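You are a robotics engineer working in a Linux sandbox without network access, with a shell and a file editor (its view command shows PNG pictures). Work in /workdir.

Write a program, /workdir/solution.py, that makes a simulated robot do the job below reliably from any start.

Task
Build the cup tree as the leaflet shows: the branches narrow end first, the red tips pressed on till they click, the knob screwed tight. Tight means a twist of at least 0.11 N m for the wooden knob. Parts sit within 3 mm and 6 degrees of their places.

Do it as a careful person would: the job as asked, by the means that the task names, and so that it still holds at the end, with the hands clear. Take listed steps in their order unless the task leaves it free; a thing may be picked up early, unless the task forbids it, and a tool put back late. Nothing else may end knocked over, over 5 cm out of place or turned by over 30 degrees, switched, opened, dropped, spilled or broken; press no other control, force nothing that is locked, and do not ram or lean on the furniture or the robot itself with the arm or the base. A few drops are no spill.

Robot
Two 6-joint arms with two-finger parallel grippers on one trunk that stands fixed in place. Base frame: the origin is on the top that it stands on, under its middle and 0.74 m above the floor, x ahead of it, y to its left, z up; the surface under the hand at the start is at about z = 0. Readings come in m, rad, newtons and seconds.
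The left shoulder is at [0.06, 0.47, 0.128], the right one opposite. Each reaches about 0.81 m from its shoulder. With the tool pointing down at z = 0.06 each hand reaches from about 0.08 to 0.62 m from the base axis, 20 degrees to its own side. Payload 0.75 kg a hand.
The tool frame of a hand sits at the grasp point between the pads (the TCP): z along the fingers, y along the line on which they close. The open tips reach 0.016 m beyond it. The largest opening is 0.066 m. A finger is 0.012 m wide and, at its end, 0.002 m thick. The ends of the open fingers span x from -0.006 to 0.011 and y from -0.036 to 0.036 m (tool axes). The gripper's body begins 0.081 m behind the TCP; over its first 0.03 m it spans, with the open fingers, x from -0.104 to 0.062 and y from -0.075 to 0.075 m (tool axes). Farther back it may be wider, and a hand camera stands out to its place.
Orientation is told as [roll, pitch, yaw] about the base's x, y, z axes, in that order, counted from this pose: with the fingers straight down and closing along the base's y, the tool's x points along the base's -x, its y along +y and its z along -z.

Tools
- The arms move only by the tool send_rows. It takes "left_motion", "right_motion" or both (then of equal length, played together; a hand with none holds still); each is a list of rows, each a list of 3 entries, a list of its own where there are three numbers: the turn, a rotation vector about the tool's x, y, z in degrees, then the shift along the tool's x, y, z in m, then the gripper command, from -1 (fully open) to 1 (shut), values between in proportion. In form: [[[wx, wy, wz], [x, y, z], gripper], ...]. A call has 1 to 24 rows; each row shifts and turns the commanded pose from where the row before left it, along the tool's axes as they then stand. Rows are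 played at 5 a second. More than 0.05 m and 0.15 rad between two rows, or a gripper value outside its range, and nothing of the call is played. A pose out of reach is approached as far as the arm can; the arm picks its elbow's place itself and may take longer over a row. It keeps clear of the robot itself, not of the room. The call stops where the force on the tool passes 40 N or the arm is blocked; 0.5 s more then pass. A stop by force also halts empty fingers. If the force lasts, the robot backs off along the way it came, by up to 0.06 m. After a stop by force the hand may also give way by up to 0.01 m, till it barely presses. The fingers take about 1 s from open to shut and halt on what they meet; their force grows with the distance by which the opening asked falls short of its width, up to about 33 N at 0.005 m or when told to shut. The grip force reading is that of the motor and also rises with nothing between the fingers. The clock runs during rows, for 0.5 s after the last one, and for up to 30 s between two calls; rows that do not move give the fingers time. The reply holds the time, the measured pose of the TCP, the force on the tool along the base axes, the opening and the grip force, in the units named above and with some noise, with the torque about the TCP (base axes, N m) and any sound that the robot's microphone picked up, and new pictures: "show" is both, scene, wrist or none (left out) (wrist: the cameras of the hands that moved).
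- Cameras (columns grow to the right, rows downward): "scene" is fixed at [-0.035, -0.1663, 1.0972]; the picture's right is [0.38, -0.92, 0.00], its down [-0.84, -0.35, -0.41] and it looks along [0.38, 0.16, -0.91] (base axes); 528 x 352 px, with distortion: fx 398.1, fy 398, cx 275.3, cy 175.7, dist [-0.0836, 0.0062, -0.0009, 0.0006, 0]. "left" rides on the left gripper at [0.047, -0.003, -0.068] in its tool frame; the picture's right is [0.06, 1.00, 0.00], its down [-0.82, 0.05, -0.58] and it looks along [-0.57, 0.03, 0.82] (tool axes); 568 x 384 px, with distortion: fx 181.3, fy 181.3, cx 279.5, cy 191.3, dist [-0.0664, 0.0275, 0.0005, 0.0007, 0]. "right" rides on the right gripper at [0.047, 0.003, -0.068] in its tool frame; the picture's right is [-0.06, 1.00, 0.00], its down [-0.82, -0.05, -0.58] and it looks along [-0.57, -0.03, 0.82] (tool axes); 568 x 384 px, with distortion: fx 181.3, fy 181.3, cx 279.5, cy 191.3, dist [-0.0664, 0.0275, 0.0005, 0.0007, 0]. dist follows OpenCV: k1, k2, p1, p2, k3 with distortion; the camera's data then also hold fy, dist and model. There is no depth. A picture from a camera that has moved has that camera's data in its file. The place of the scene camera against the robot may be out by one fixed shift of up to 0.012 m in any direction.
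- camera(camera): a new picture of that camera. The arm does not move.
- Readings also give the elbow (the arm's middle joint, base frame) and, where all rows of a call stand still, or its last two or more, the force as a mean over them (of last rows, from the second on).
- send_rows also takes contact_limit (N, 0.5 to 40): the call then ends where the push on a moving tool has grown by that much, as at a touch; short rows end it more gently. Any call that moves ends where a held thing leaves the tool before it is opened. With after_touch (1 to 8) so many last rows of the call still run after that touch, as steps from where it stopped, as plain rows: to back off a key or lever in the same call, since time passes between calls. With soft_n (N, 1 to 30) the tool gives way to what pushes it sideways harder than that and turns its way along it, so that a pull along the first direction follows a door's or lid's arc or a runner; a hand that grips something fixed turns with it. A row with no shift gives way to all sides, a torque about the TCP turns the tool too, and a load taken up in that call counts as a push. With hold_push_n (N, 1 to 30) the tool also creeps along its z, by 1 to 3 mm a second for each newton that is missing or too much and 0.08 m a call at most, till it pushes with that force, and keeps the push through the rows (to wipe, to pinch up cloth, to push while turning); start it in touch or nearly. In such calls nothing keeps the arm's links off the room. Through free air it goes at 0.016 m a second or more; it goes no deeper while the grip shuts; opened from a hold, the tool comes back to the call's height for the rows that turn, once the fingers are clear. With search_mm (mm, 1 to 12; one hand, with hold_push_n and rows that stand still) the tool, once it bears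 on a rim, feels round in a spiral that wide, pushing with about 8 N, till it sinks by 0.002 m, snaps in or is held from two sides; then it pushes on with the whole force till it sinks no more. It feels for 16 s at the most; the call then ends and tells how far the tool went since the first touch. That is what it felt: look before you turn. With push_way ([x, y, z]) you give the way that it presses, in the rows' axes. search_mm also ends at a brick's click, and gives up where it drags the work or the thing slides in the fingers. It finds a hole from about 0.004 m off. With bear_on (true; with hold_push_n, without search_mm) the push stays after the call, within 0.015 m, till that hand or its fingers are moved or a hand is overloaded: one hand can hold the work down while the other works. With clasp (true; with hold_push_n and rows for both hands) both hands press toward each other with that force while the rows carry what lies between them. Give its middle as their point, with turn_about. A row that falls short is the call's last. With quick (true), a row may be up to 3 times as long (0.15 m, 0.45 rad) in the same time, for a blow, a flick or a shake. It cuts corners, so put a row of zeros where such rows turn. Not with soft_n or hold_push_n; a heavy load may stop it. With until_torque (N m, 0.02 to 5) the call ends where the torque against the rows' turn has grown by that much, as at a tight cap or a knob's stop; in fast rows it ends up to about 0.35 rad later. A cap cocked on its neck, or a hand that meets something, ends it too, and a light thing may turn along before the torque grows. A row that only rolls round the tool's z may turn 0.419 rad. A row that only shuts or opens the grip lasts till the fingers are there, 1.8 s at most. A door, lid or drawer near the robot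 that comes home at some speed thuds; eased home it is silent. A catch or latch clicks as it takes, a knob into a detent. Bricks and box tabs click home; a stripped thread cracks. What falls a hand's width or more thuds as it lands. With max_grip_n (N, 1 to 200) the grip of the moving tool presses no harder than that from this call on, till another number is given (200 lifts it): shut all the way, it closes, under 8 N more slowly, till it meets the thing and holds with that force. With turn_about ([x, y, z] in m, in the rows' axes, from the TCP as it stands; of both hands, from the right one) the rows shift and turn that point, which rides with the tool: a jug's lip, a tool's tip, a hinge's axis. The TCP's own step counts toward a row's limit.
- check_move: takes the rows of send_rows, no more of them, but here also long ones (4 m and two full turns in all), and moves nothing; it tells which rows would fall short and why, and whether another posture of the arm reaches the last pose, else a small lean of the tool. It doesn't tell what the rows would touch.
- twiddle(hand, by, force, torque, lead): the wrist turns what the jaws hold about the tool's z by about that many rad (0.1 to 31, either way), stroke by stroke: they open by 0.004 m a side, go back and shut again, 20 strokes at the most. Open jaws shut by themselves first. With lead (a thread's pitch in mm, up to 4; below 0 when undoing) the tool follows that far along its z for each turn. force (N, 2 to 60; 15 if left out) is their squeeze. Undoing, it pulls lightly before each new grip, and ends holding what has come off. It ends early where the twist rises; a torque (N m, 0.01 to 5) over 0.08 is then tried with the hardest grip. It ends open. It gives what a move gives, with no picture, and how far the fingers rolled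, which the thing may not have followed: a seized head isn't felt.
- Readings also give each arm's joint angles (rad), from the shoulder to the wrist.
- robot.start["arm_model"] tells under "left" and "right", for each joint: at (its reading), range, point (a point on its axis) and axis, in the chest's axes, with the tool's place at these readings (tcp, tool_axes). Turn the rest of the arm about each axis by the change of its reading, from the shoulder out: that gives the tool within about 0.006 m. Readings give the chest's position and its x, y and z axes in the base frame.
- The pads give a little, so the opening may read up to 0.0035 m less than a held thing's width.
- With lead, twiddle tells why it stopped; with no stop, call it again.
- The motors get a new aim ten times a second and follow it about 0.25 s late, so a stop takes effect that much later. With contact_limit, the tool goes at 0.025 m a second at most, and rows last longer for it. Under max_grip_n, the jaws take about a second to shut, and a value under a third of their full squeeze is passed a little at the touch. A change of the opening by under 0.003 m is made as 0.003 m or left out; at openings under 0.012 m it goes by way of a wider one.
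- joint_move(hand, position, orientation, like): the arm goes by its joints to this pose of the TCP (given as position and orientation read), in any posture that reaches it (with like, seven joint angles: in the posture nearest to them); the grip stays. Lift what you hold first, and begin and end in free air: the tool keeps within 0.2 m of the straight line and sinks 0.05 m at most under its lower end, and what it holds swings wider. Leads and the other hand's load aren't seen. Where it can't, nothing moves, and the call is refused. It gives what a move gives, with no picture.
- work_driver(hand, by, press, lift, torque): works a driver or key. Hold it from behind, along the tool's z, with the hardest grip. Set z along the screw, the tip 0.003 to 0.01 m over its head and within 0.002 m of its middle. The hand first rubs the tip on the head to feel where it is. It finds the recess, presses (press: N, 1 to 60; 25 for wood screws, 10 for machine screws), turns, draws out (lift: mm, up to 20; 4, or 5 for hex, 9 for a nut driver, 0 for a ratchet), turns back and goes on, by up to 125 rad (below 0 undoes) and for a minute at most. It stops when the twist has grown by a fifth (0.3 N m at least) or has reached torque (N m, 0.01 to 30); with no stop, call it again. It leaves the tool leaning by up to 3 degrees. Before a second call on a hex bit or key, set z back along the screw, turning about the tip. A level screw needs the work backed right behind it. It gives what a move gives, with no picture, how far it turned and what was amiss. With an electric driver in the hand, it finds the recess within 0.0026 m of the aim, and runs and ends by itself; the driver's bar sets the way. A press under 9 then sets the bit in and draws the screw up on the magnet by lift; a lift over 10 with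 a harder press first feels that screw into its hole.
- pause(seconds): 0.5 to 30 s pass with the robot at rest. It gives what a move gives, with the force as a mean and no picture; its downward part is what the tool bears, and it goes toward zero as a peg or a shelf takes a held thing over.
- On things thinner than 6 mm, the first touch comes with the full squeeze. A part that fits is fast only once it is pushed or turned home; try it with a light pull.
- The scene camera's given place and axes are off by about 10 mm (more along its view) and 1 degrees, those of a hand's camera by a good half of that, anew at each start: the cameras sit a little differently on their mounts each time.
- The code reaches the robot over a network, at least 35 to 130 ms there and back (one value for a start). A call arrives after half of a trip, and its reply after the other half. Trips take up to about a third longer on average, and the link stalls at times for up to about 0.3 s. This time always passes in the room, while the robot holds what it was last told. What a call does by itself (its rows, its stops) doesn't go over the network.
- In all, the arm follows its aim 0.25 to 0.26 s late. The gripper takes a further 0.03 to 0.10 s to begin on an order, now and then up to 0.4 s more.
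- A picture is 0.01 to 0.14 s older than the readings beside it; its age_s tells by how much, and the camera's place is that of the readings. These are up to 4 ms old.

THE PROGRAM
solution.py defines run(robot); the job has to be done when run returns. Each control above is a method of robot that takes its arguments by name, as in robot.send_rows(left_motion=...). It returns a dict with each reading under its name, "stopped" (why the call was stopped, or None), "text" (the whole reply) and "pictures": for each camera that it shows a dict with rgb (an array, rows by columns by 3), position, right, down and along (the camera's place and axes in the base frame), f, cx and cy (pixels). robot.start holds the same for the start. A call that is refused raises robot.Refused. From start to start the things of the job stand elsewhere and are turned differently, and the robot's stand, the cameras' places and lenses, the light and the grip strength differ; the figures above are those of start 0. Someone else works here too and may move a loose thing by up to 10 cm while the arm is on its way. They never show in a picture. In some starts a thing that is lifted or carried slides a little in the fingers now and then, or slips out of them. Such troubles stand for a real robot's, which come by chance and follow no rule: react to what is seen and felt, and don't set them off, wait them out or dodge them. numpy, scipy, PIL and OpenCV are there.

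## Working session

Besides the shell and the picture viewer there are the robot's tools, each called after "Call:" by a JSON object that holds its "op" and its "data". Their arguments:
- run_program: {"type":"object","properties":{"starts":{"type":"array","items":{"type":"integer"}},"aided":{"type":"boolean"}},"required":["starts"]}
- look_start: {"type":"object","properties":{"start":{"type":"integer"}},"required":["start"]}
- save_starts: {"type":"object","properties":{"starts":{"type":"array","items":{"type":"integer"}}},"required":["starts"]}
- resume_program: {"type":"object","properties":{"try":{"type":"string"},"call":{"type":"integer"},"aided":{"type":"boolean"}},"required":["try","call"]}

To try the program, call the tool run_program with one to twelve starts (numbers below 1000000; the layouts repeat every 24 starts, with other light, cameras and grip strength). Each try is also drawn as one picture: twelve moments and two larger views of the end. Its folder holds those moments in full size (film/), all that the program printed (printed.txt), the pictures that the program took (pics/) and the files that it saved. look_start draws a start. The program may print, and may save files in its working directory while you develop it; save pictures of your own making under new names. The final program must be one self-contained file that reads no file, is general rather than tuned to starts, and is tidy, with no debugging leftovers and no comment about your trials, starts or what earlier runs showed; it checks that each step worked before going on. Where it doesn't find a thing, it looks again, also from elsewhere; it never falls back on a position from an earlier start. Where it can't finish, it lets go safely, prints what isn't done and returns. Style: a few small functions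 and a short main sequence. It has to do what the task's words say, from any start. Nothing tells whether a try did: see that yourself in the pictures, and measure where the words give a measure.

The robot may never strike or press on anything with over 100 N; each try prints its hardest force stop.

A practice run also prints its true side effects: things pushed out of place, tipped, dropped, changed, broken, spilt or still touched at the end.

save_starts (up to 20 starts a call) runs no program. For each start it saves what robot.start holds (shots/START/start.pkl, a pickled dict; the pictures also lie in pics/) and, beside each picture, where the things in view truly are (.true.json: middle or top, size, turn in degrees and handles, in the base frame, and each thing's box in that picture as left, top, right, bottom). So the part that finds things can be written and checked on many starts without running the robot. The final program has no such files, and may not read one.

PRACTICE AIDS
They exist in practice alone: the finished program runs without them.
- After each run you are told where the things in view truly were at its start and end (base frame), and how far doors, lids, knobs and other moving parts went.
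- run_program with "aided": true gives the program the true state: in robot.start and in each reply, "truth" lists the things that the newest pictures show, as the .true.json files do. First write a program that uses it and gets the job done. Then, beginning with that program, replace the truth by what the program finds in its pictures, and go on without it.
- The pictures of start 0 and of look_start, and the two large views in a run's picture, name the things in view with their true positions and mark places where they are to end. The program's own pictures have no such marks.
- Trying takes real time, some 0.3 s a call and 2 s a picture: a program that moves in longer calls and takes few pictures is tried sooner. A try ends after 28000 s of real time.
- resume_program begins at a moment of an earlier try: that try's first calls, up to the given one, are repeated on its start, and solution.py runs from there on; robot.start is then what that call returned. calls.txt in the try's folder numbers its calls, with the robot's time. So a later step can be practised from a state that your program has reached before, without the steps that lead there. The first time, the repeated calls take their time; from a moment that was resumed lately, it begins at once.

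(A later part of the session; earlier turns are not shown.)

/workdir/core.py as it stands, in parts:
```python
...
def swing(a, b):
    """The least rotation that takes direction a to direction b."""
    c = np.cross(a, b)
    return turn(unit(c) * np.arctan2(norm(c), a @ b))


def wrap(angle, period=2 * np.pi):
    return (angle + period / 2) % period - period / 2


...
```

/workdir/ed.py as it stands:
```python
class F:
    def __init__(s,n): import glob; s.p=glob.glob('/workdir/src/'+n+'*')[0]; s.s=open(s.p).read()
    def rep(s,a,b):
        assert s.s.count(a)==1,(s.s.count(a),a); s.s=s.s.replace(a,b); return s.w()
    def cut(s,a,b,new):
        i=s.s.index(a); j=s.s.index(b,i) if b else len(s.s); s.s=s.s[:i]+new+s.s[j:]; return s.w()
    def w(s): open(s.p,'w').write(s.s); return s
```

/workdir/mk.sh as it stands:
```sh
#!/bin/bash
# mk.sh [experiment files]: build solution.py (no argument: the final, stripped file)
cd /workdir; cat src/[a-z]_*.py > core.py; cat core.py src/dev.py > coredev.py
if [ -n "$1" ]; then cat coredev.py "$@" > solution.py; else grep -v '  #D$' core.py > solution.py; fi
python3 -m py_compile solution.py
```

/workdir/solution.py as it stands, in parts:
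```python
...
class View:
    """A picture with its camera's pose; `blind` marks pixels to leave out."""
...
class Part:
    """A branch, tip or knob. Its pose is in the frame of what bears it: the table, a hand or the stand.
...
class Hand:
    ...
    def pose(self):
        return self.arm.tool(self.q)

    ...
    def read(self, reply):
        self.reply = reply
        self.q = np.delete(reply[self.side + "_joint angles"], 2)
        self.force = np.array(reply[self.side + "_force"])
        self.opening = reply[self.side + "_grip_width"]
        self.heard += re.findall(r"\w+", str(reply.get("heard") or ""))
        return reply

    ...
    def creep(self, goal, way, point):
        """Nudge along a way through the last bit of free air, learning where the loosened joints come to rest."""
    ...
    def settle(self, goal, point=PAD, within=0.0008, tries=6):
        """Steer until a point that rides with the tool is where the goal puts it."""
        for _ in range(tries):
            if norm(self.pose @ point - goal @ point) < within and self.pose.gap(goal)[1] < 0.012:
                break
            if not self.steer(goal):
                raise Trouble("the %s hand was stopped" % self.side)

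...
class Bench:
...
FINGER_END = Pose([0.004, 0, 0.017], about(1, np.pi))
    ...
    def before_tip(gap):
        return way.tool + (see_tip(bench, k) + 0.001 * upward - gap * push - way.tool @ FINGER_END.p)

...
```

Call:
{"op": "run_program", "data": {"starts": [212,213,214,215,216,217,218,219,220,221,222,223]}}

```text
start 212: the program ran to its end; ended at 1169 s after 668 calls; force stops 0; side effects: none; picture: runs/054_start212/film.png
truly, at the start (base frame, m): cup tree stand middle [0.298, 0.125, 0.106], turned 11.0 degrees; steel branch middle [0.199, 0.284, 0.051], turned -104.0 degrees; steel branch middle [0.244, 0.273, 0.051], turned -104.0 degrees; steel branch middle [0.289, 0.262, 0.051], turned -104.0 degrees; steel branch middle [0.333, 0.251, 0.051], turned -104.0 degrees; red tip cap middle [0.164, 0.108, 0.01], turned 179.0 degrees; red tip cap middle [0.244, -0.041, 0.01], turned -176.0 degrees; red tip cap middle [0.314, -0.117, 0.01], turned -169.0 degrees; red tip cap middle [0.317, -0.003, 0.01], turned 80.0 degrees; wooden knob middle [0.549, -0.115, 0.018], turned -30.0 degrees; wooden branch holder middle [0.266, 0.267, 0.012], turned -14.0 degrees; white rack base middle [0.325, -0.55, 0.02], turned -90.0 degrees; long bright tube middle [0.291, -0.28, 0.022], turned -90.0 degrees; long bright tube middle [0.322, -0.28, 0.022], turned -90.0 degrees; long bright tube middle [0.26, -0.28, 0.022], turned -90.0 degrees; long bright tube middle [0.229, -0.28, 0.022], turned -90.0 degrees
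truly, at the end (base frame, m): cup tree stand middle [0.299, 0.135, 0.106], turned -160.0 degrees; steel branch middle [0.282, 0.182, 0.171], turned 40.0 degrees; steel branch middle [0.253, 0.118, 0.116], turned 129.0 degrees; steel branch middle [0.316, 0.088, 0.171], turned -144.0 degrees; steel branch middle [0.346, 0.152, 0.116], turned -70.0 degrees; red tip cap middle [0.223, 0.106, 0.145], turned 64.0 degrees; red tip cap middle [0.271, 0.211, 0.2], turned -50.0 degrees; red tip cap middle [0.376, 0.163, 0.145], turned -90.0 degrees; red tip cap middle [0.327, 0.059, 0.2], turned 156.0 degrees; wooden knob middle [0.299, 0.135, 0.218], turned 149.0 degrees; white rack base middle [0.325, -0.55, 0.02], turned -90.0 degrees; long bright tube middle [0.291, -0.28, 0.022], turned -90.0 degrees; long bright tube middle [0.322, -0.28, 0.022], turned -90.0 degrees; long bright tube middle [0.26, -0.28, 0.022], turned -90.0 degrees; long bright tube middle [0.229, -0.28, 0.022], turned -90.0 degrees; black side rail middle [0.38, -0.29, 0.017], turned 0.0 degrees
The cup tree is built.

start 213: the program ran to its end; ended at 1425 s after 821 calls; force stops 0; side effects: none; picture: runs/054_start213/film.png
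truly, at the start (base frame, m): cup tree stand middle [0.277, 0.152, 0.106], turned 56.0 degrees; steel branch middle [0.142, 0.312, 0.051], turned -96.0 degrees; steel branch middle [0.188, 0.307, 0.051], turned -96.0 degrees; steel branch middle [0.233, 0.302, 0.051], turned -96.0 degrees; steel branch middle [0.279, 0.296, 0.051], turned -96.0 degrees; red tip cap middle [0.482, 0.142, 0.01], turned 2.0 degrees; red tip cap middle [0.232, -0.104, 0.01], turned 163.0 degrees; red tip cap middle [0.39, 0.028, 0.01], turned -164.0 degrees; red tip cap middle [0.42, -0.1, 0.01], turned 58.0 degrees; wooden knob middle [0.359, -0.029, 0.018], turned 13.0 degrees; white rack base middle [0.325, -0.55, 0.02], turned -90.0 degrees; wooden branch holder middle [0.21, 0.304, 0.012], turned -6.0 degrees; long bright tube middle [0.291, -0.28, 0.022], turned -90.0 degrees; long bright tube middle [0.322, -0.28, 0.022], turned -90.0 degrees; long bright tube middle [0.26, -0.28, 0.022], turned -90.0 degrees; long bright tube middle [0.229, -0.28, 0.022], turned -90.0 degrees
truly, at the end (base frame, m): cup tree stand middle [0.264, 0.156, 0.106], turned -23.0 degrees; steel branch middle [0.244, 0.11, 0.171], turned 157.0 degrees; steel branch middle [0.283, 0.202, 0.171], turned -23.0 degrees; steel branch middle [0.218, 0.176, 0.116], turned 97.0 degrees; steel branch middle [0.31, 0.137, 0.116], turned -93.0 degrees; red tip cap middle [0.232, 0.081, 0.2], turned -56.0 degrees; red tip cap middle [0.339, 0.126, 0.145], turned -134.0 degrees; red tip cap middle [0.189, 0.188, 0.145], turned 99.0 degrees; red tip cap middle [0.295, 0.231, 0.2], turned -129.0 degrees; wooden knob middle [0.264, 0.156, 0.218], turned 138.0 degrees; white rack base middle [0.325, -0.55,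 0.02], turned -90.0 degrees; long bright tube middle [0.291, -0.28, 0.022], turned -90.0 degrees; long bright tube middle [0.322, -0.28, 0.022], turned -90.0 degrees; long bright tube middle [0.26, -0.28, 0.022], turned -90.0 degrees; wooden branch holder middle [0.207, 0.309, 0.012], turned -7.0 degrees; long bright tube middle [0.229, -0.28, 0.022], turned -90.0 degrees
Trouble: the red tip is not where it was
The cup tree is built.

start 214: the program ran to its end; ended at 934 s after 551 calls; force stops 1, the hardest at 40 N; side effects: none; picture: runs/054_start214/film.png
truly, at the start (base frame, m): cup tree stand middle [0.331, 0.221, 0.106], turned -4.0 degrees; steel branch middle [0.201, 0.381, 0.051], turned -76.0 degrees; steel branch middle [0.245, 0.392, 0.051], turned -76.0 degrees; steel branch middle [0.29, 0.404, 0.051], turned -76.0 degrees; steel branch middle [0.335, 0.415, 0.051], turned -76.0 degrees; red tip cap middle [0.176, 0.013, 0.01], turned -33.0 degrees; red tip cap middle [0.216, 0.182, 0.01], turned -27.0 degrees; red tip cap middle [0.463, 0.257, 0.01], turned 35.0 degrees; red tip cap middle [0.408, 0.041, 0.01], turned 159.0 degrees; wooden knob middle [0.333, 0.084, 0.018], turned -150.0 degrees; white rack base middle [0.325, -0.45, 0.02], turned -90.0 degrees; wooden branch holder middle [0.268, 0.398, 0.012], turned 14.0 degrees; leaflet middle [0.594, 0.186, 0.133], turned -92.0 degrees; black side rail middle [0.38, -0.71, 0.017], turned 0.0 degrees; leaflet middle [0.629, -0.45, 0.133], turned -90.0 degrees; wooden tube cradle middle [0.26, -0.72, 0.011], turned -90.0 degrees
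truly, at the end (base frame, m): cup tree stand middle [0.331, 0.225, 0.106], turned 146.0 degrees; steel branch middle [0.29, 0.253, 0.116], turned -177.0 degrees; steel branch middle [0.359, 0.266, 0.171], turned -20.0 degrees; steel branch middle [0.372, 0.197, 0.116], turned -110.0 degrees; steel branch middle [0.303, 0.184, 0.171], turned 166.0 degrees; red tip cap middle [0.398, 0.179, 0.145], turned 26.0 degrees; red tip cap middle [0.286, 0.158, 0.2], turned 160.0 degrees; red tip cap middle [0.377, 0.292, 0.2], turned 165.0 degrees; red tip cap middle [0.264, 0.27, 0.145], turned 14.0 degrees; wooden knob middle [0.331, 0.225, 0.218], turned -16.0 degrees; white rack base middle [0.325, -0.45, 0.02], turned -90.0 degrees; wooden branch holder middle [0.26, 0.397, 0.012], turned 14.0 degrees; black side rail middle [0.38, -0.71, 0.017], turned 0.0 degrees; leaflet middle [0.629, -0.45, 0.133], turned -90.0 degrees; wooden tube cradle middle [0.26, -0.72, 0.011], turned -90.0 degrees; long bright tube middle [0.291, -0.18, 0.022], turned -90.0 degrees
The cup tree is built.

start 215: the program ran to its end; ended at 1149 s after 666 calls; force stops 0; side effects: none; picture: runs/054_start215/film.png
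truly, at the start (base frame, m): cup tree stand middle [0.163, 0.059, 0.106], turned -13.0 degrees; steel branch middle [0.247, 0.254, 0.051], turned -103.0 degrees; steel branch middle [0.292, 0.244, 0.051], turned -103.0 degrees; steel branch middle [0.337, 0.234, 0.051], turned -103.0 degrees; steel branch middle [0.382, 0.224, 0.051], turned -103.0 degrees; red tip cap middle [0.496, 0.077, 0.01], turned 52.0 degrees; red tip cap middle [0.191, 0.231, 0.01], turned -27.0 degrees; red tip cap middle [0.306, -0.141, 0.01], turned -124.0 degrees; red tip cap middle [0.405, 0.046, 0.01], turned -98.0 degrees; wooden knob middle [0.344, -0.035, 0.018], turned 31.0 degrees; white rack base middle [0.325, -0.55, 0.02], turned -90.0 degrees; wooden branch holder middle [0.314, 0.239, 0.012], turned -13.0 degrees; long bright tube middle [0.291, -0.28, 0.022], turned -90.0 degrees; long bright tube middle [0.322, -0.28, 0.022], turned -90.0 degrees; long bright tube middle [0.26, -0.28, 0.022], turned -90.0 degrees; long bright tube middle [0.229, -0.28, 0.022], turned -90.0 degrees
truly, at the end (base frame, m): cup tree stand middle [0.153, 0.065, 0.106], turned 22.0 degrees; steel branch middle [0.172, 0.019, 0.171], turned -123.0 degrees; steel branch middle [0.199, 0.084, 0.116], turned -61.0 degrees; steel branch middle [0.134, 0.111, 0.171], turned 42.0 degrees; steel branch middle [0.107, 0.047, 0.116], turned 125.0 degrees; red tip cap middle [0.184, -0.01, 0.2], turned 36.0 degrees; red tip cap middle [0.228, 0.095, 0.145], turned 7.0 degrees; red tip cap middle [0.122, 0.14, 0.2], turned -150.0 degrees; red tip cap middle [0.078, 0.035, 0.145], turned 148.0 degrees; wooden knob middle [0.153, 0.065, 0.218], turned 143.0 degrees; white rack base middle [0.325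, -0.55, 0.02], turned -90.0 degrees; long bright tube middle [0.291, -0.28, 0.022], turned -90.0 degrees; long bright tube middle [0.322, -0.28, 0.022], turned -90.0 degrees; long bright tube middle [0.26, -0.28, 0.022], turned -90.0 degrees; long bright tube middle [0.229, -0.28, 0.022], turned -90.0 degrees; black side rail middle [0.38, -0.29, 0.017], turned 0.0 degrees
The cup tree is built.

start 216: the program ran to its end; ended at 932 s after 549 calls; force stops 0; side effects: none; picture: runs/054_start216/film.png
truly, at the start (base frame, m): cup tree stand middle [0.225, 0.172, 0.106], turned 104.0 degrees; steel branch middle [0.273, 0.353, 0.051], turned -75.0 degrees; steel branch middle [0.317, 0.364, 0.051], turned -75.0 degrees; steel branch middle [0.362, 0.376, 0.051], turned -75.0 degrees; steel branch middle [0.406, 0.387, 0.051], turned -75.0 degrees; red tip cap middle [0.368, 0.09, 0.01], turned -108.0 degrees; red tip cap middle [0.308, 0.031, 0.01], turned 145.0 degrees; red tip cap middle [0.056, 0.196, 0.01], turned -175.0 degrees; red tip cap middle [0.048, 0.132, 0.01], turned -134.0 degrees; wooden knob middle [0.386, 0.262, 0.018], turned 137.0 degrees; white rack base middle [0.275, -0.5, 0.02], turned -90.0 degrees; wooden branch holder middle [0.34, 0.37, 0.012], turned 15.0 degrees; leaflet middle [0.579, -0.5, 0.133], turned -90.0 degrees; long bright tube middle [0.272, -0.23, 0.022], turned -90.0 degrees; teal locking strip middle [0.382, -0.265, 0.007], turned 0.0 degrees; black side rail middle [0.33, -0.24, 0.017], turned 0.0 degrees
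truly, at the end (base frame, m): cup tree stand middle [0.219, 0.174, 0.106], turned -45.0 degrees; steel branch middle [0.255, 0.209, 0.171], turned -14.0 degrees; steel branch middle [0.184, 0.21, 0.116], turned 75.0 degrees; steel branch middle [0.254, 0.139, 0.116], turned -119.0 degrees; steel branch middle [0.183, 0.139, 0.171], turned 148.0 degrees; red tip cap middle [0.163, 0.232, 0.145], turned 85.0 degrees; red tip cap middle [0.277, 0.231, 0.2], turned 145.0 degrees; red tip cap middle [0.161, 0.118, 0.2], turned 126.0 degrees; red tip cap middle [0.276, 0.117, 0.145], turned -126.0 degrees; wooden knob middle [0.219, 0.174, 0.218], turned -135.0 degrees; white rack base middle [0.275, -0.5, 0.02], turned -90.0 degrees; wooden branch holder middle [0.335, 0.372, 0.012], turned 15.0 degrees; leaflet middle [0.579, -0.5, 0.133], turned -90.0 degrees; long bright tube middle [0.272, -0.23, 0.022], turned -90.0 degrees; teal locking strip middle [0.382, -0.265, 0.007], turned 0.0 degrees; black side rail middle [0.33, -0.24, 0.017], turned 0.0 degrees
The cup tree is built.

start 217: the program ran to its end; ended at 1096 s after 626 calls; force stops 0; side effects: none; picture: runs/054_start217/film.png
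truly, at the start (base frame, m): cup tree stand middle [0.164, 0.134, 0.106], turned 180.0 degrees; steel branch middle [0.308, 0.263, 0.051], turned -56.0 degrees; steel branch middle [0.347, 0.289, 0.051], turned -56.0 degrees; steel branch middle [0.385, 0.315, 0.051], turned -56.0 degrees; steel branch middle [0.423, 0.34, 0.051], turned -56.0 degrees; red tip cap middle [0.33, -0.01, 0.01], turned -56.0 degrees; red tip cap middle [0.257, 0.07, 0.01], turned 79.0 degrees; red tip cap middle [0.436, 0.173, 0.01], turned -134.0 degrees; red tip cap middle [0.231, -0.072, 0.01], turned -169.0 degrees; wooden knob middle [0.396, -0.104, 0.018], turned 3.0 degrees; white rack base middle [0.325, -0.55, 0.02], turned -90.0 degrees; wooden branch holder middle [0.366, 0.302, 0.012], turned 34.0 degrees; long bright tube middle [0.291, -0.28, 0.022], turned -90.0 degrees; long bright tube middle [0.322, -0.28, 0.022], turned -90.0 degrees; long bright tube middle [0.26, -0.28, 0.022], turned -90.0 degrees; long bright tube middle [0.229, -0.28, 0.022], turned -90.0 degrees
truly, at the end (base frame, m): cup tree stand middle [0.161, 0.145, 0.106], turned 148.0 degrees; steel branch middle [0.118, 0.172, 0.116], turned 119.0 degrees; steel branch middle [0.202, 0.118, 0.116], turned -66.0 degrees; steel branch middle [0.188, 0.187, 0.171], turned 24.0 degrees; steel branch middle [0.134, 0.103, 0.171], turned -178.0 degrees; red tip cap middle [0.229, 0.101, 0.145], turned -47.0 degrees; red tip cap middle [0.205, 0.213, 0.2], turned -164.0 degrees; red tip cap middle [0.092, 0.188, 0.145], turned 50.0 degrees; red tip cap middle [0.117, 0.077, 0.2], turned 132.0 degrees; wooden knob middle [0.161, 0.145, 0.218], turned 133.0 degrees; white rack base middle [0.325, -0.55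, 0.02], turned -90.0 degrees; long bright tube middle [0.291, -0.28, 0.022], turned -90.0 degrees; wooden branch holder middle [0.36, 0.307, 0.012], turned 35.0 degrees; long bright tube middle [0.322, -0.28, 0.022], turned -90.0 degrees; long bright tube middle [0.26, -0.28, 0.022], turned -90.0 degrees; long bright tube middle [0.229, -0.28, 0.022], turned -90.0 degrees
The cup tree is built.

start 218: the program ran to its end; ended at 1318 s after 710 calls; force stops 0; side effects: none; picture: runs/054_start218/film.png
truly, at the start (base frame, m): cup tree stand middle [0.335, 0.124, 0.106], turned -5.0 degrees; steel branch middle [0.345, 0.338, 0.051], turned -76.0 degrees; steel branch middle [0.39, 0.349, 0.051], turned -76.0 degrees; steel branch middle [0.435, 0.36, 0.051], turned -76.0 degrees; steel branch middle [0.479, 0.371, 0.051], turned -76.0 degrees; red tip cap middle [0.203, 0.226, 0.01], turned 169.0 degrees; red tip cap middle [0.332, -0.039, 0.01], turned -72.0 degrees; red tip cap middle [0.235, 0.164, 0.01], turned -87.0 degrees; red tip cap middle [0.146, 0.078, 0.01], turned 138.0 degrees; wooden knob middle [0.408, -0.009, 0.018], turned -123.0 degrees; wooden branch holder middle [0.412, 0.354, 0.012], turned 14.0 degrees; white rack base middle [0.325, -0.5, 0.02], turned -90.0 degrees; long bright tube middle [0.291, -0.23, 0.022], turned -90.0 degrees; long bright tube middle [0.322, -0.23, 0.022], turned -90.0 degrees; long bright tube middle [0.26, -0.23, 0.022], turned -90.0 degrees; long bright tube middle [0.229, -0.23, 0.022], turned -90.0 degrees
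truly, at the end (base frame, m): cup tree stand middle [0.329, 0.126, 0.106], turned -24.0 degrees; steel branch middle [0.284, 0.147, 0.116], turned 100.0 degrees; steel branch middle [0.309, 0.081, 0.171], turned -171.0 degrees; steel branch middle [0.35, 0.172, 0.171], turned -7.0 degrees; steel branch middle [0.375, 0.106, 0.116], turned -95.0 degrees; red tip cap middle [0.296, 0.053, 0.2], turned 157.0 degrees; red tip cap middle [0.255, 0.16, 0.145], turned 77.0 degrees; red tip cap middle [0.362, 0.2, 0.2], turned 91.0 degrees; red tip cap middle [0.403, 0.094, 0.145], turned -136.0 degrees; wooden knob middle [0.329, 0.126, 0.218], turned 43.0 degrees; white rack base middle [0.325, -0.5, 0.02], turned -90.0 degrees; wooden branch holder middle [0.401, 0.356, 0.012], turned 13.0 degrees; long bright tube middle [0.291, -0.23, 0.022], turned -90.0 degrees; long bright tube middle [0.322, -0.23, 0.022], turned -90.0 degrees; long bright tube middle [0.26, -0.23, 0.022], turned -90.0 degrees; long bright tube middle [0.229, -0.23, 0.022], turned -90.0 degrees
Trouble: the red tip is not where it was
The cup tree is built.

start 219: the program ran to its end; ended at 1275 s after 683 calls; force stops 0; side effects: none; picture: runs/054_start219/film.png
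truly, at the start (base frame, m): cup tree stand middle [0.257, 0.101, 0.106], turned 111.0 degrees; steel branch middle [0.224, 0.333, 0.051], turned -99.0 degrees; steel branch middle [0.27, 0.326, 0.051], turned -99.0 degrees; steel branch middle [0.315, 0.319, 0.051], turned -99.0 degrees; steel branch middle [0.361, 0.311, 0.051], turned -99.0 degrees; red tip cap middle [0.21, -0.062, 0.01], turned 137.0 degrees; red tip cap middle [0.332, 0.235, 0.01], turned 142.0 degrees; red tip cap middle [0.387, -0.054, 0.01], turned 108.0 degrees; red tip cap middle [0.387, 0.002, 0.01], turned 37.0 degrees; wooden knob middle [0.338, -0.152, 0.018], turned 10.0 degrees; wooden branch holder middle [0.293, 0.322, 0.012], turned -9.0 degrees; leaflet middle [0.528, 0.198, 0.133], turned -91.0 degrees; white rack base middle [0.275, -0.55, 0.02], turned -90.0 degrees; long bright tube middle [0.272, -0.28, 0.022], turned -90.0 degrees; black side rail middle [0.33, -0.29, 0.017], turned 0.0 degrees; long bright tube middle [0.241, -0.28, 0.022], turned -90.0 degrees
truly, at the end (base frame, m): cup tree stand middle [0.25, 0.11, 0.106], turned 155.0 degrees; steel branch middle [0.228, 0.065, 0.171], turned -153.0 degrees; steel branch middle [0.295, 0.089, 0.116], turned -100.0 degrees; steel branch middle [0.205, 0.131, 0.116], turned 66.0 degrees; steel branch middle [0.271, 0.155, 0.171], turned -26.0 degrees; red tip cap middle [0.323, 0.075, 0.145], turned 91.0 degrees; red tip cap middle [0.176, 0.145, 0.145], turned 116.0 degrees; red tip cap middle [0.214, 0.037, 0.2], turned 84.0 degrees; red tip cap middle [0.285, 0.183, 0.2], turned -60.0 degrees; wooden knob middle [0.25, 0.11, 0.218], turned 155.0 degrees; white rack base middle [0.275, -0.55, 0.02], turned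 -90.0 degrees; wooden branch holder middle [0.285, 0.326, 0.012], turned -9.0 degrees; long bright tube middle [0.272, -0.28, 0.022], turned -90.0 degrees; black side rail middle [0.33, -0.29, 0.017], turned 0.0 degrees; long bright tube middle [0.241, -0.28, 0.022], turned -90.0 degrees; teal locking strip middle [0.382, -0.315, 0.007], turned 0.0 degrees
The cup tree is built.

start 220: the program ran to its end; ended at 1351 s after 738 calls; force stops 0; side effects: none; picture: runs/054_start220/film.png
truly, at the start (base frame, m): cup tree stand middle [0.287, 0.107, 0.106], turned 111.0 degrees; steel branch middle [0.207, 0.268, 0.051], turned -90.0 degrees; steel branch middle [0.253, 0.267, 0.051], turned -90.0 degrees; steel branch middle [0.299, 0.267, 0.051], turned -90.0 degrees; steel branch middle [0.345, 0.267, 0.051], turned -90.0 degrees; red tip cap middle [0.099, 0.096, 0.01], turned 88.0 degrees; red tip cap middle [0.422, 0.153, 0.01], turned -92.0 degrees; red tip cap middle [0.198, -0.028, 0.01], turned 170.0 degrees; red tip cap middle [0.331, -0.065, 0.01], turned 110.0 degrees; wooden knob middle [0.421, 0.07, 0.018], turned -167.0 degrees; white rack base middle [0.275, -0.55, 0.02], turned -90.0 degrees; wooden branch holder middle [0.276, 0.267, 0.012], turned 0.0 degrees; long bright tube middle [0.272, -0.28, 0.022], turned -90.0 degrees; black side rail middle [0.33, -0.29, 0.017], turned 0.0 degrees; long bright tube middle [0.241, -0.28, 0.022], turned -90.0 degrees; teal locking strip middle [0.382, -0.315, 0.007], turned 0.0 degrees
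truly, at the end (base frame, m): cup tree stand middle [0.224, 0.101, 0.106], turned 125.0 degrees; steel branch middle [0.252, 0.06, 0.116], turned -54.0 degrees; steel branch middle [0.183, 0.073, 0.171], turned 158.0 degrees; steel branch middle [0.265, 0.13, 0.171], turned -35.0 degrees; steel branch middle [0.196, 0.142, 0.116], turned 48.0 degrees; red tip cap middle [0.157, 0.055, 0.2], turned 76.0 degrees; red tip cap middle [0.179, 0.168, 0.145], turned 45.0 degrees; red tip cap middle [0.29, 0.148, 0.2], turned -109.0 degrees; red tip cap middle [0.27, 0.035, 0.145], turned -160.0 degrees; wooden knob middle [0.224, 0.101, 0.218], turned -38.0 degrees; white rack base middle [0.275, -0.55, 0.02], turned -90.0 degrees; long bright tube middle [0.272, -0.28, 0.022], turned -90.0 degrees; black side rail middle [0.33, -0.29, 0.017], turned 0.0 degrees; long bright tube middle [0.241, -0.28, 0.022], turned -90.0 degrees; teal locking strip middle [0.382, -0.315, 0.007], turned 0.0 degrees; long bright tube middle [0.21, -0.28, 0.022], turned -90.0 degrees
Trouble: the stand is not where it was
The cup tree is built.

start 221: the program ran to its end; ended at 1094 s after 640 calls; force stops 3, the hardest at 46 N; side effects: none; picture: runs/054_start221/film.png
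truly, at the start (base frame, m): cup tree stand middle [0.191, 0.123, 0.106], turned 175.0 degrees; steel branch middle [0.157, 0.319, 0.051], turned -85.0 degrees; steel branch middle [0.203, 0.323, 0.051], turned -85.0 degrees; steel branch middle [0.249, 0.328, 0.051], turned -85.0 degrees; steel branch middle [0.295, 0.332, 0.051], turned -85.0 degrees; red tip cap middle [0.337, 0.015, 0.01], turned -32.0 degrees; red tip cap middle [0.164, 0.241, 0.01], turned 109.0 degrees; red tip cap middle [0.302, 0.262, 0.01], turned -39.0 degrees; red tip cap middle [0.377, 0.189, 0.01], turned -21.0 degrees; wooden knob middle [0.498, -0.004, 0.018], turned 32.0 degrees; wooden branch holder middle [0.226, 0.325, 0.012], turned 5.0 degrees; leaflet middle [0.564, 0.272, 0.133], turned -93.0 degrees; white rack base middle [0.275, -0.5, 0.02], turned -90.0 degrees; leaflet middle [0.579, -0.5, 0.133], turned -90.0 degrees; long bright tube middle [0.272, -0.23, 0.022], turned -90.0 degrees; black side rail middle [0.33, -0.24, 0.017], turned 0.0 degrees
truly, at the end (base frame, m): cup tree stand middle [0.183, 0.137, 0.106], turned 142.0 degrees; steel branch middle [0.152, 0.098, 0.171], turned -72.0 degrees; steel branch middle [0.213, 0.177, 0.171], turned -37.0 degrees; steel branch middle [0.222, 0.107, 0.116], turned -94.0 degrees; steel branch middle [0.143, 0.168, 0.116], turned 83.0 degrees; red tip cap middle [0.133, 0.073, 0.2], turned -114.0 degrees; red tip cap middle [0.232, 0.201, 0.2], turned -84.0 degrees; red tip cap middle [0.119, 0.187, 0.145], turned -161.0 degrees; red tip cap middle [0.247, 0.087, 0.145], turned 36.0 degrees; wooden knob middle [0.183, 0.137, 0.218], turned 164.0 degrees; white rack base middle [0.275, -0.5, 0.02], turned -90.0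 degrees; wooden branch holder middle [0.22, 0.328, 0.012], turned 5.0 degrees; leaflet middle [0.579, -0.5, 0.133], turned -90.0 degrees; long bright tube middle [0.272, -0.23, 0.022], turned -90.0 degrees; black side rail middle [0.33, -0.24, 0.017], turned 0.0 degrees; teal locking strip middle [0.382, -0.265, 0.007], turned 0.0 degrees
A tip took a firm shove without a click; it seems to be home already.
The cup tree is built.

start 222: the program ran to its end; ended at 1231 s after 711 calls; force stops 0; side effects: none; picture: runs/054_start222/film.png
truly, at the start (base frame, m): cup tree stand middle [0.289, 0.037, 0.106], turned -94.0 degrees; steel branch middle [0.267, 0.289, 0.051], turned -91.0 degrees; steel branch middle [0.313, 0.289, 0.051], turned -91.0 degrees; steel branch middle [0.359, 0.288, 0.051], turned -91.0 degrees; steel branch middle [0.405, 0.288, 0.051], turned -91.0 degrees; red tip cap middle [0.347, 0.182, 0.01], turned 136.0 degrees; red tip cap middle [0.299, -0.104, 0.01], turned -26.0 degrees; red tip cap middle [0.398, 0.184, 0.01], turned -77.0 degrees; red tip cap middle [0.428, 0.08, 0.01], turned -123.0 degrees; wooden knob middle [0.476, -0.025, 0.018], turned 41.0 degrees; wooden branch holder middle [0.336, 0.289, 0.012], turned -1.0 degrees; leaflet middle [0.624, 0.248, 0.133], turned -86.0 degrees; long bright tube middle [0.322, -0.28, 0.022], turned -90.0 degrees; long bright tube middle [0.291, -0.28, 0.022], turned -90.0 degrees; long bright tube middle [0.26, -0.28, 0.022], turned -90.0 degrees; black side rail middle [0.38, -0.29, 0.017], turned 0.0 degrees
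truly, at the end (base frame, m): cup tree stand middle [0.246, 0.117, 0.106], turned -112.0 degrees; steel branch middle [0.228, 0.071, 0.116], turned -171.0 degrees; steel branch middle [0.265, 0.164, 0.116], turned -3.0 degrees; steel branch middle [0.2, 0.135, 0.171], turned 88.0 degrees; steel branch middle [0.293, 0.099, 0.171], turned -95.0 degrees; red tip cap middle [0.322, 0.088, 0.2], turned 118.0 degrees; red tip cap middle [0.216, 0.042, 0.145], turned -47.0 degrees; red tip cap middle [0.276, 0.193, 0.145], turned 2.0 degrees; red tip cap middle [0.171, 0.146, 0.2], turned 157.0 degrees; wooden knob middle [0.246, 0.117, 0.218], turned 155.0 degrees; white rack base middle [0.325, -0.55, 0.02], turned -90.0 degrees; long bright tube middle [0.291, -0.28, 0.022], turned -90.0 degrees; long bright tube middle [0.322, -0.28, 0.022], turned -90.0 degrees; long bright tube middle [0.26, -0.28, 0.022], turned -90.0 degrees; wooden branch holder middle [0.323, 0.296, 0.012], turned -1.0 degrees; long bright tube middle [0.229, -0.28, 0.022], turned -90.0 degrees
The cup tree is built.

start 223: the program ran to its end; ended at 1577 s after 881 calls; force stops 0; side effects: none; picture: runs/054_start223/film.png
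truly, at the start (base frame, m): cup tree stand middle [0.373, 0.173, 0.106], turned -99.0 degrees; steel branch middle [0.305, 0.302, 0.051], turned -93.0 degrees; steel branch middle [0.35, 0.3, 0.051], turned -93.0 degrees; steel branch middle [0.396, 0.298, 0.051], turned -93.0 degrees; steel branch middle [0.442, 0.296, 0.051], turned -93.0 degrees; red tip cap middle [0.155, 0.06, 0.01], turned 128.0 degrees; red tip cap middle [0.231, 0.202, 0.01], turned 171.0 degrees; red tip cap middle [0.469, -0.039, 0.01], turned -171.0 degrees; red tip cap middle [0.371, 0.039, 0.01], turned 98.0 degrees; wooden knob middle [0.494, 0.047, 0.018], turned 138.0 degrees; white rack base middle [0.375, -0.55, 0.02], turned -90.0 degrees; wooden branch holder middle [0.373, 0.299, 0.012], turned -3.0 degrees; long bright tube middle [0.31, -0.28, 0.022], turned -90.0 degrees; long bright tube middle [0.279, -0.28, 0.022], turned -90.0 degrees; long bright tube middle [0.341, -0.28, 0.022], turned -90.0 degrees; long bright tube middle [0.248, -0.28, 0.022], turned -90.0 degrees
truly, at the end (base frame, m): cup tree stand middle [0.368, 0.18, 0.106], turned 159.0 degrees; steel branch middle [0.415, 0.162, 0.116], turned -94.0 degrees; steel branch middle [0.321, 0.198, 0.116], turned 130.0 degrees; steel branch middle [0.35, 0.133, 0.171], turned 173.0 degrees; steel branch middle [0.386, 0.226, 0.171], turned 9.0 degrees; red tip cap middle [0.444, 0.151, 0.145], turned 171.0 degrees; red tip cap middle [0.338, 0.104, 0.2], turned 94.0 degrees; red tip cap middle [0.292, 0.209, 0.145], turned 78.0 degrees; red tip cap middle [0.398, 0.255, 0.2], turned -121.0 degrees; wooden knob middle [0.368, 0.18, 0.218], turned -17.0 degrees; white rack base middle [0.375, -0.55, 0.02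], turned -90.0 degrees; long bright tube middle [0.31, -0.28, 0.022], turned -90.0 degrees; long bright tube middle [0.279, -0.28, 0.022], turned -90.0 degrees; long bright tube middle [0.341, -0.28, 0.022], turned -90.0 degrees; long bright tube middle [0.248, -0.28, 0.022], turned -90.0 degrees; wooden branch holder middle [0.368, 0.302, 0.012], turned -3.0 degrees
The cup tree is built.
```

```bash
cd /workdir; grep -n -e CLICK -e snap -e '\] peck' runs/054_start221/dbg.txt | cut -c1-150; n=$(grep -n 'NO CLICK' runs/054_start221/dbg.txt | head -1 | cut -d: -f1); sed -n "$((n-62)),$((n+22))p" runs/054_start221/dbg.txt | cut -c1-190
```

```text
27:[56] peck [ -2.7  -1.3 -21.5]
52:[89] peck [ -1.5  -1.  -20.6]
76:[121] peck [ -0.8   0.7 -21.4]
107:[171] peck [ -2.1  -0.2 -21.4]
130:[200] peck [  0.3  -0.6 -11.2]
144:[221]    NOTE send_rows ['heard: snap', 'stopped in row 1 (left hand): the force on the tool passed its limit at 40 N (the readings are from after
145:[222] CLICK 1 35
169:[256] peck [  2.3  -1.1 -10.4]
177:[270]    NOTE send_rows ['heard: snap']
183:[277] NO CLICK 2 25
192:[291] NO CLICK 2 55
222:[339] peck [ -0.4  -1.2 -10.4]
234:[357]    NOTE send_rows ['heard: snap']
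235:[357]   press 25 [-0.2  0.1  1.3] [10.7 -0.3 28.3] ['snap']
236:[358] CLICK 0 30
277:[425] peck [ -0.7  -0.1 -10.9]
289:[442]    NOTE send_rows ['heard: snap']
290:[442]   press 25 [-0.6  1.3  1.4] [13.9  0.1 27.1] ['snap']
291:[443] CLICK 3 30
329:[536] peck [ 0.1 -1.2 -4.1]
[190] branch 1 0.81 132 foot [ 0.1 -0.1 -0.2] end [-0.1  1.  89.8]
[190] spot [0. 0. 0.]
[194] crept [ 0.7 -0.2  1.7]
[195]   feed 2.0 2.8 [-0.8  0.2 -2.8] [-1.5 -6.5 -3.3]
[196]   feed 4.0 3.4 [-0.3  0.3 -3.4] [-1.  -2.4 -0.5]
[197]   feed 6.0 3.7 [-0.6 -0.  -3.7] [-0.6 -1.  -2. ]
[198]   feed 8.0 8.0 [-0.3  0.7 -8. ] [-0.8 -3.2 -1.9]
[199]   feed 10.0 11.0 [ -1.    0.5 -11. ] [-1.  -2.4  0.6]
[200]   feed 14.0 13.7 [ -0.3   0.6 -13.7] [-1.6 -3.1 -1.2]
[200] peck [  0.3  -0.6 -11.2]
[201] hold 0.82 0.83 0.81 4 [ 6.9  0.3 22.6] [ 0. -0.  0.] 19.9
[206] stand 0.77 354 [-0.5 -1.1  0.2] [-0.1  0.   0. ]
[206] tip 1 0.8 66 [-1.6  0.5 -1.2]
[206] colour [1.]
[208] stand 0.75 344 [0.1 0.8 0.2] [0.  0.1 0. ]
[208] tip 1 0.79 59 [-2.1  0.4 -1.3]
[208] colour [1.]
[215]   feed 2.0 -2.3  [-0.9 -6.3 -8.6]
[216]   press 10 [-0.6  0.7  2.3] [ 4.7  0.9 10.5] []
[217]   press 15 [-1.2  0.3  2.3] [ 8.9  2.6 18.5] []
[218]   press 20 [-1.3 -0.4  1.7] [10.7 -0.8 19.9] []
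[219]   press 25 [-1.8 -0.9  1.9] [12.4 -1.1 24.2] []
[220]   press 30 [-2.1 -1.3  1.5] [14.   0.9 30.8] []
[221]    NOTE send_rows ['heard: snap', 'stopped in row 1 (left hand): the force on the tool passed its limit at 40 N (the readings are from after the stop); the commanded pose is now the me
[222] CLICK 1 35
[223] stand 0.78 344 [-0.2  0.   0.1] [-0.   0.1  0.1]
[223] tip 1 0.79 64 [-1.4 -0.3 -2.9]
[223] colour [1.]
[223] handy {2: 1.7}
[227] see red tip 0.83 66 [ 2.1 -2.4 -1.7]
[229] see red tip 0.81 66 [ 0.3 -1.9 -1.6]
[234] reached [-0.4  0.1  0.1] spin 290.0 2.51
[235] grip 0.0167
[238] hold 0.71 0.8 0.76 1 [ 7.5  0.2 22.3] [ 0.9 -0.1 -0.9] 18.8
[240] hold 0.8 0.82 0.77 2 [ 7.3  0.3 22.5] [-0.2  0.1  0.4] 19.8
[240] stand 0.73 354 [ 0.3 -1.5  0.7] [-0.3 -0.1 -0.1]
[240] branch 2 0.72 75 foot [ 0.1  0.1 -2.4] end [-0.4 -0.3 87.6]
[243] hold 0.83 0.83 0.79 3 [ 7.3  0.3 22.5] [ 0.2 -0.  -0.1] 19.7
[243] stand 0.72 353 [-0.6  0.5  0.7] [-0.3 -0.1  0. ]
[243] branch 2 0.68 127 foot [ 0.1  0.1 -2.1] end [-0.5 -0.3 87.9]
[243] spot [0. 0. 0.]
[250] crept [ 0.  -0.4  2.1]
[251]   feed 2.0 2.6 [ 0.9 -0.2 -2.6] [ 2.9 -0.1  0.2]
[252]   feed 4.0 4.5 [ 0.6 -0.6 -4.4] [3.  0.  1.4]
[253]   feed 6.0 5.5 [-0.1 -0.  -5.5] [-0.9 -2.  -0.9]
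[254]   feed 8.0 9.0 [-0.  -0.8 -9. ] [2.9 0.2 2.4]
[255]   feed 12.0 11.9 [  0.    0.  -11.9] [ 0.   0.5 -1.1]
[256]   feed 15.0 12.9 [ -1.8   1.8 -12.9] [-3.5  1.5 -3.8]
[256] peck [  2.3  -1.1 -10.4]
[257] hold 0.81 0.81 0.79 4 [ 7.3  0.3 22.6] [-0.3  0.   0.4] 19.7
[262] stand 0.71 344 [-0.2  0.   0.3] [-0.2 -0.1 -0.1]
[262] tip 2 0.81 66 [-1.2 -0.5 -2.2]
[262] colour [1.]
[264] stand 0.69 335 [ 0.5 -0.   0.9] [-0.3 -0.1  0.3]
[264] tip 2 0.78 60 [-1.9 -0.2 -2.3]
[264] colour [1.]
[270]    NOTE send_rows ['heard: snap']
[272]   feed 2.0 -1.2  [ -4.1  -2.1 -10.5]
[273]   press 10 [-0.4 -0.4  1.1] [ 1.2  2.4 21.3] []
[274]   press 15 [-0.3 -0.5  1.1] [ 5.5  1.1 28.4] []
[275]   press 20 [-1.6 -0.6  0.5] [ 2.9  1.3 36.3] []
[276]    NOTE send_rows ['stopped in row 1 (left hand): the force on the tool passed its limit at 40 N (the readings are from after the stop); the commanded pose is now the measured one']
[277] NO CLICK 2 25
[278] stand 0.68 332 [-0.  -0.4  0.6] [-0.3 -0.2  0.4]
[278] tip 2 0.81 66 [-1.4  0.7 -3.4]
[278] colour [1.]
[283] stand 0.69 339 [0.2 0.2 0.8] [-0.3 -0.1 -0.6]
[283] tip 2 0.77 59 [-1.8 -0.2 -3.2]
[283] colour [1.]
[289]   feed 2.0 -2.3  [ -5.3  -1.2 -15. ]
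[290]    NOTE send_rows ['stopped in row 2 (left hand): the force on the tool passed its limit at 46 N (the readings are from after the stop); the commanded pose is now the measured one']
[291] NO CLICK 2 55
[292] stand 0.69 332 [ 0.1 -0.   0.6] [-0.3 -0.2  0.3]
[292] tip 2 0.81 66 [-1.8 -0.  -3.8]
[292] colour [1.]
[292] yaws [0.  0.  0.  2.1 2.3 2.3 2.3 2.3 2.3 2.3 4.4 4.6 4.1 4.6 4.6 4.6 4.6 2.2 1.9 2.3 2.3 2.3 2.3 0. ]
[296] stand 0.67 357 [ 1.1  0.6 -0.2] [-0.   0.2 -0.2]
[301] lifted 0.4 [ -3.7  10.9 -16.5] 0.0216 angle -150.0 shift [0. 0. 0.] [ 1.24  0.03  1.64 -0.05  1.49  1.26]
[306] expect [178.8 127.5   0. ] 144.9
[307] locate 0.62 [176.4 131.4   0. ] 143.9
[307] handy {0: 2.31, 3: 2.31}
[311] see red tip 0.83 66 [ 1.8 -3.2 -1.8]
[313] see red tip 0.83 66 [ 0.5 -1.1 -1.9]
[319] reached [-1.   0.6 -0.9] spin 280.0 2.44
[320] grip 0.0167
```

```bash
cd /workdir && cp solution.py good_dev_054.py && python3 - <<'EOF'
from ed import F
F('i_').rep("""    hand.settle(before_tip(0.011), FINGER_END.p, 0.002)
    start = before_tip(0.003)
    hand.creep(start, push, FINGER_END.p)
    hand.heard = []
""","""    hand.settle(before_tip(0.011), FINGER_END.p, 0.002)
    start, hand.heard = before_tip(0.003), []
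    hand.creep(start, push, FINGER_END.p)
""").rep("""    for attempt in range(12):
        if attempt % 3 == 0:""","""    for pecks in range(12):
        if pecks % 3 == 0:""")
F('e_').rep("""            self.camera = fit.pose.inv @ self.camera
        return fit
""","""            self.camera = fit.pose.inv @ self.camera
""")
F('b_').rep("for k, reach in enumerate(search):","for reach in search:").rep('''    """A picture with its camera's pose; `blind` marks pixels to leave out."""

    def __init__(self, picture, pose):
        self.rgb = cv2.GaussianBlur(picture["rgb"].astype(np.float32), (0, 0), 0.5)
        self.pose = pose
''','''    """A hand's picture, with the hand's state and its camera's pose; `blind` marks pixels to leave out."""

    def __init__(self, picture, hand):
        self.rgb = cv2.GaussianBlur(picture["rgb"].astype(np.float32), (0, 0), 0.5)
        self.q, self.opening, self.tool, self.pose = hand.q, hand.opening, hand.pose, hand.pose @ hand.camera
''')
F('e_').rep("""        picture = self.robot.camera(camera=self.side)["pictures"][self.side]
        view = View(picture, self.pose @ self.camera)
        view.tool, view.q, view.opening = self.pose, self.q, self.opening
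""","""        view = View(self.robot.camera(camera=self.side)["pictures"][self.side], self)
""")
F('c_').rep('''    It is `doubtful` if it may have toppled since it was last seen from close by."""

    def __init__(self, kind, pose, doubtful=False):
        self.kind, self.pose, self.doubtful = kind, pose, doubtful
''','''    It is `doubtful` if it may have toppled since it was last seen from close by. In a hand, `views` show it
    since it last slid to about `guess`, and it has `balked` if it did not go on as it is held."""

    def __init__(self, kind, pose, doubtful=False):
        self.kind, self.pose, self.doubtful = kind, pose, doubtful
        self.guess, self.views, self.balked = pose, [], False
''')
F('h_').rep("""    part.pose, part.guess, part.views, part.balked, hand.part = hold, hold, [], False, part
""","""    hand.part = Part(part.kind, hold)
""")
F('z_').rep("except (Trouble, robot.Refused) as trouble:","except (Trouble, robot.Refused, ValueError) as trouble:")
EOF
./mk.sh && wc solution.py && python3 -m pyflakes solution.py 2>&1 | head; grep -n -e dbg -e '#D' -e ' mm(' -e ' deg(' solution.py; awk 'length>125' solution.py | wc -l; awk 'length>120' solution.py | wc -l
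python3 - <<'EOF'
import ast,collections,re
src=open('/workdir/solution.py').read(); t=ast.parse(src)
words=collections.Counter(re.findall(r'\w+',re.sub(r'""".*?"""','',src,flags=re.S)))
for n in ast.walk(t):
    if isinstance(n,(ast.FunctionDef,ast.ClassDef)) and words[n.name]<2 and not n.name.startswith('__'): print('unused def',n.name)
for n in t.body:
    if isinstance(n,ast.Assign):
        for m in ast.walk(n.targets[0]):
            if isinstance(m,ast.Name) and words[m.id]<2: print('unused const',m.id)
for f in ast.walk(t):
    if isinstance(f,ast.FunctionDef):
        st={m.id for m in ast.walk(f) if isinstance(m,ast.Name) and isinstance(m.ctx,ast.Store)}|{a.arg for a in f.args.args}
        ld={m.id for m in ast.walk(f) if isinstance(m,ast.Name) and isinstance(m.ctx,ast.Load)}
        u=st-ld-{'_','self'}
        if u: print('unused local',f.name,u)
print(max((f.end_lineno-f.lineno+1,f.name) for f in ast.walk(t) if isinstance(f,ast.FunctionDef)))
EOF
```

```text
 1996 12020 92999 solution.py
python3.13: No module named pyflakes
13
28
unused def swing
unused def run
unused local whiteness {'red'}
unused local edges {'eye'}
unused local hides {'eye'}
unused local is_on {'mouth'}
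(31, 'tighten_knob')
```

```bash
cd /workdir && python3 - <<'EOF'
from ed import F
F('a_').cut('def swing(a, b):','def wrap(','')
F('d_').rep("""    red, green, blue = np.moveaxis(colours, -1, 0)
    return np.clip((blue + 3""","""    _, green, blue = np.moveaxis(colours, -1, 0)
    return np.clip((blue + 3""")
EOF
for f in src/[a-z]_*.py; do awk -v f=$f 'length>120 && !/  #D$/ {print f":"NR": "$0}' $f; done
```

```text
src/a_geom.py:166:         wrist_out, tool_out, from_pole = np.linalg.norm([wrist - self.shoulder, tool - self.shoulder, tool] * (X + Y), axis=2)
src/b_vision.py:196:                 slopes.append(np.stack([((view.project(points + 0.01 * m) - uv) * normal).sum(1) * 100 for m in moves], 1))
src/c_parts.py:88:         return [np.r_[self.pose @ (z * Z), radius] for z in np.linspace(radius, length - radius, int(length / radius / 1.5))]
src/c_parts.py:123: ROBOT += [Rod([0.06, y, 0], [0.06, y, z], radius) for y in (-0.47, 0.47) for z, radius in ((0.025, 0.105), (0.16, 0.06))]
src/e_hand.py:197:             cv2.circle(view.blind, np.round(view.project(view.tool @ middle)).astype(int).tolist(), int(size) + 3, 1, -1)
src/f_plan.py:74:         raised = [np.r_[end[0], end[1] - up, end[2] - bend, end[3:]] for end in ends for up in (0.2, 0.45) for bend in (0, 0.3)]
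src/g_bench.py:109:         further = SURVEY_POINTS + 0.1 * unit(SURVEY_POINTS - SURVEY_POINTS.mean(0) + RNG.normal(0, 0.1, (5, 3)) * [1, 1, 0])
src/g_bench.py:129:     guess = Fit([(view, ROUND_STAND, ()) for view in views], guess, guess.p, freedom([0.01 * X, 0.01 * Y]), (16, 6)).pose
src/g_bench.py:131:     return Fit([(view, bench.tree, ()) for view in views], guess, guess.p, freedom([0.003 * X, 0.003 * Y], [0.05 * Z]), (6,))
src/g_bench.py:148:     return Fit([(view, BRANCH.shape[1:], STAND + blockers) for view, blockers in sights], seat, seat @ (SOCKET_DEPTH / 2 * Z), free)
src/g_bench.py:166:                   if shows_colour(views, redness, bench.stand @ tip.middle) or k in bench.clicked and fits[k].match > 0.42}
src/g_bench.py:193:         rough = Fit([(view, row, ()) for view in views], bench.holder, bench.holder.p, freedom([0.002 * X, 0.002 * Y], [0.02 * Z]), (4,)).pose
src/g_bench.py:201:             bench.loose.append(Part(kind, pose, doubtful=again and all(norm(pose.p - place) > 0.007 for place in known)))
src/g_bench.py:204:         fits = sorted((on_table(views, BRANCH, resting(BRANCH, pose.p, pose.yaw, LYING)) for pose in bars), key=lambda fit: -fit.match)
src/g_bench.py:206:         bench.loose += [Part(BRANCH, fit.pose, doubtful=True) for fit in fits[:bench.missing(BRANCH)] if fit.match > 0.4]
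src/h_pick.py:56:         fits += [Fit(sights, part.pose + by, part.middle + by, free) for by in Chart((0, 0), 0.014, 0.007).points.reshape(-1, 3)]
src/h_pick.py:85:     evidence = np.array([[fit.count * (fit.match - 0.4) for fit in row] for row in fits]).reshape(-1, len(rests)) * expected
src/h_pick.py:175:     ways = ((place, best_way(space, place, part.pose, [0.05 * Z, 0.01 * Z], ALL_ROUND, lambda tool, q: -0.1 * norm(q - hand.q)))
src/h_pick.py:204:     for place in (resting(kind, point, yaw, tilt) for alike in rests for point in points for yaw, tilt in alike if abs(tilt - lean) < 1.15):
src/h_pick.py:206:         way = way_to_take(bench, bench.hand, part, usual_hold(bench.hand, kind) if part.standing else other_holds(part)[0])
src/h_pick.py:229:     ways = [(best_way(space, mouth, hand.part.pose, [0.04 * Z, 0 * Z, -SLOT_DEPTH * Z], ALL_ROUND), mouth) for mouth in mouths]
src/i_build.py:114:     return Space(bench.hand.arm, bench.surroundings() + placed(STAND + [rod for part in others for rod in part.rods], stand), opening)
src/i_build.py:119:     mouth, depth = (stand @ SOCKETS[k], SOCKET_DEPTH) if kind is BRANCH else (stand @ BRANCH_SEATS[k] @ BRANCH_END, TIP_DEPTH)
src/i_build.py:120:     return best_way(around_socket(bench, stand, k, kind.width + 0.016), mouth, hold, np.outer([0.03, 0, -depth - 0.002], mouth.z),
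src/i_build.py:128:     return best_way(around_socket(bench, stand, k, 0), target, FINGER_END, np.outer([0.025, 0, -0.006], target.z), ALL_ROUND,
src/i_build.py:160:     sights.append((view.moved_to(stand.inv @ view.pose), placed(hand.part.rods, stand.inv @ hand.pose) if hand.part else []))
src/j_knob.py:13:     return best_way(space, stand @ KNOB_SEAT, hold, [0.03 * Z, 0 * Z], ALL_ROUND, lambda tool, q: -0.2 * abs(q[5] - 2.4))
src/z_main.py:9:     jobs = [(4 - len(bench.branches), "%d of the branches not in"), (4 - len(bench.clicked), "%d of the red tips not pressed on")]
```

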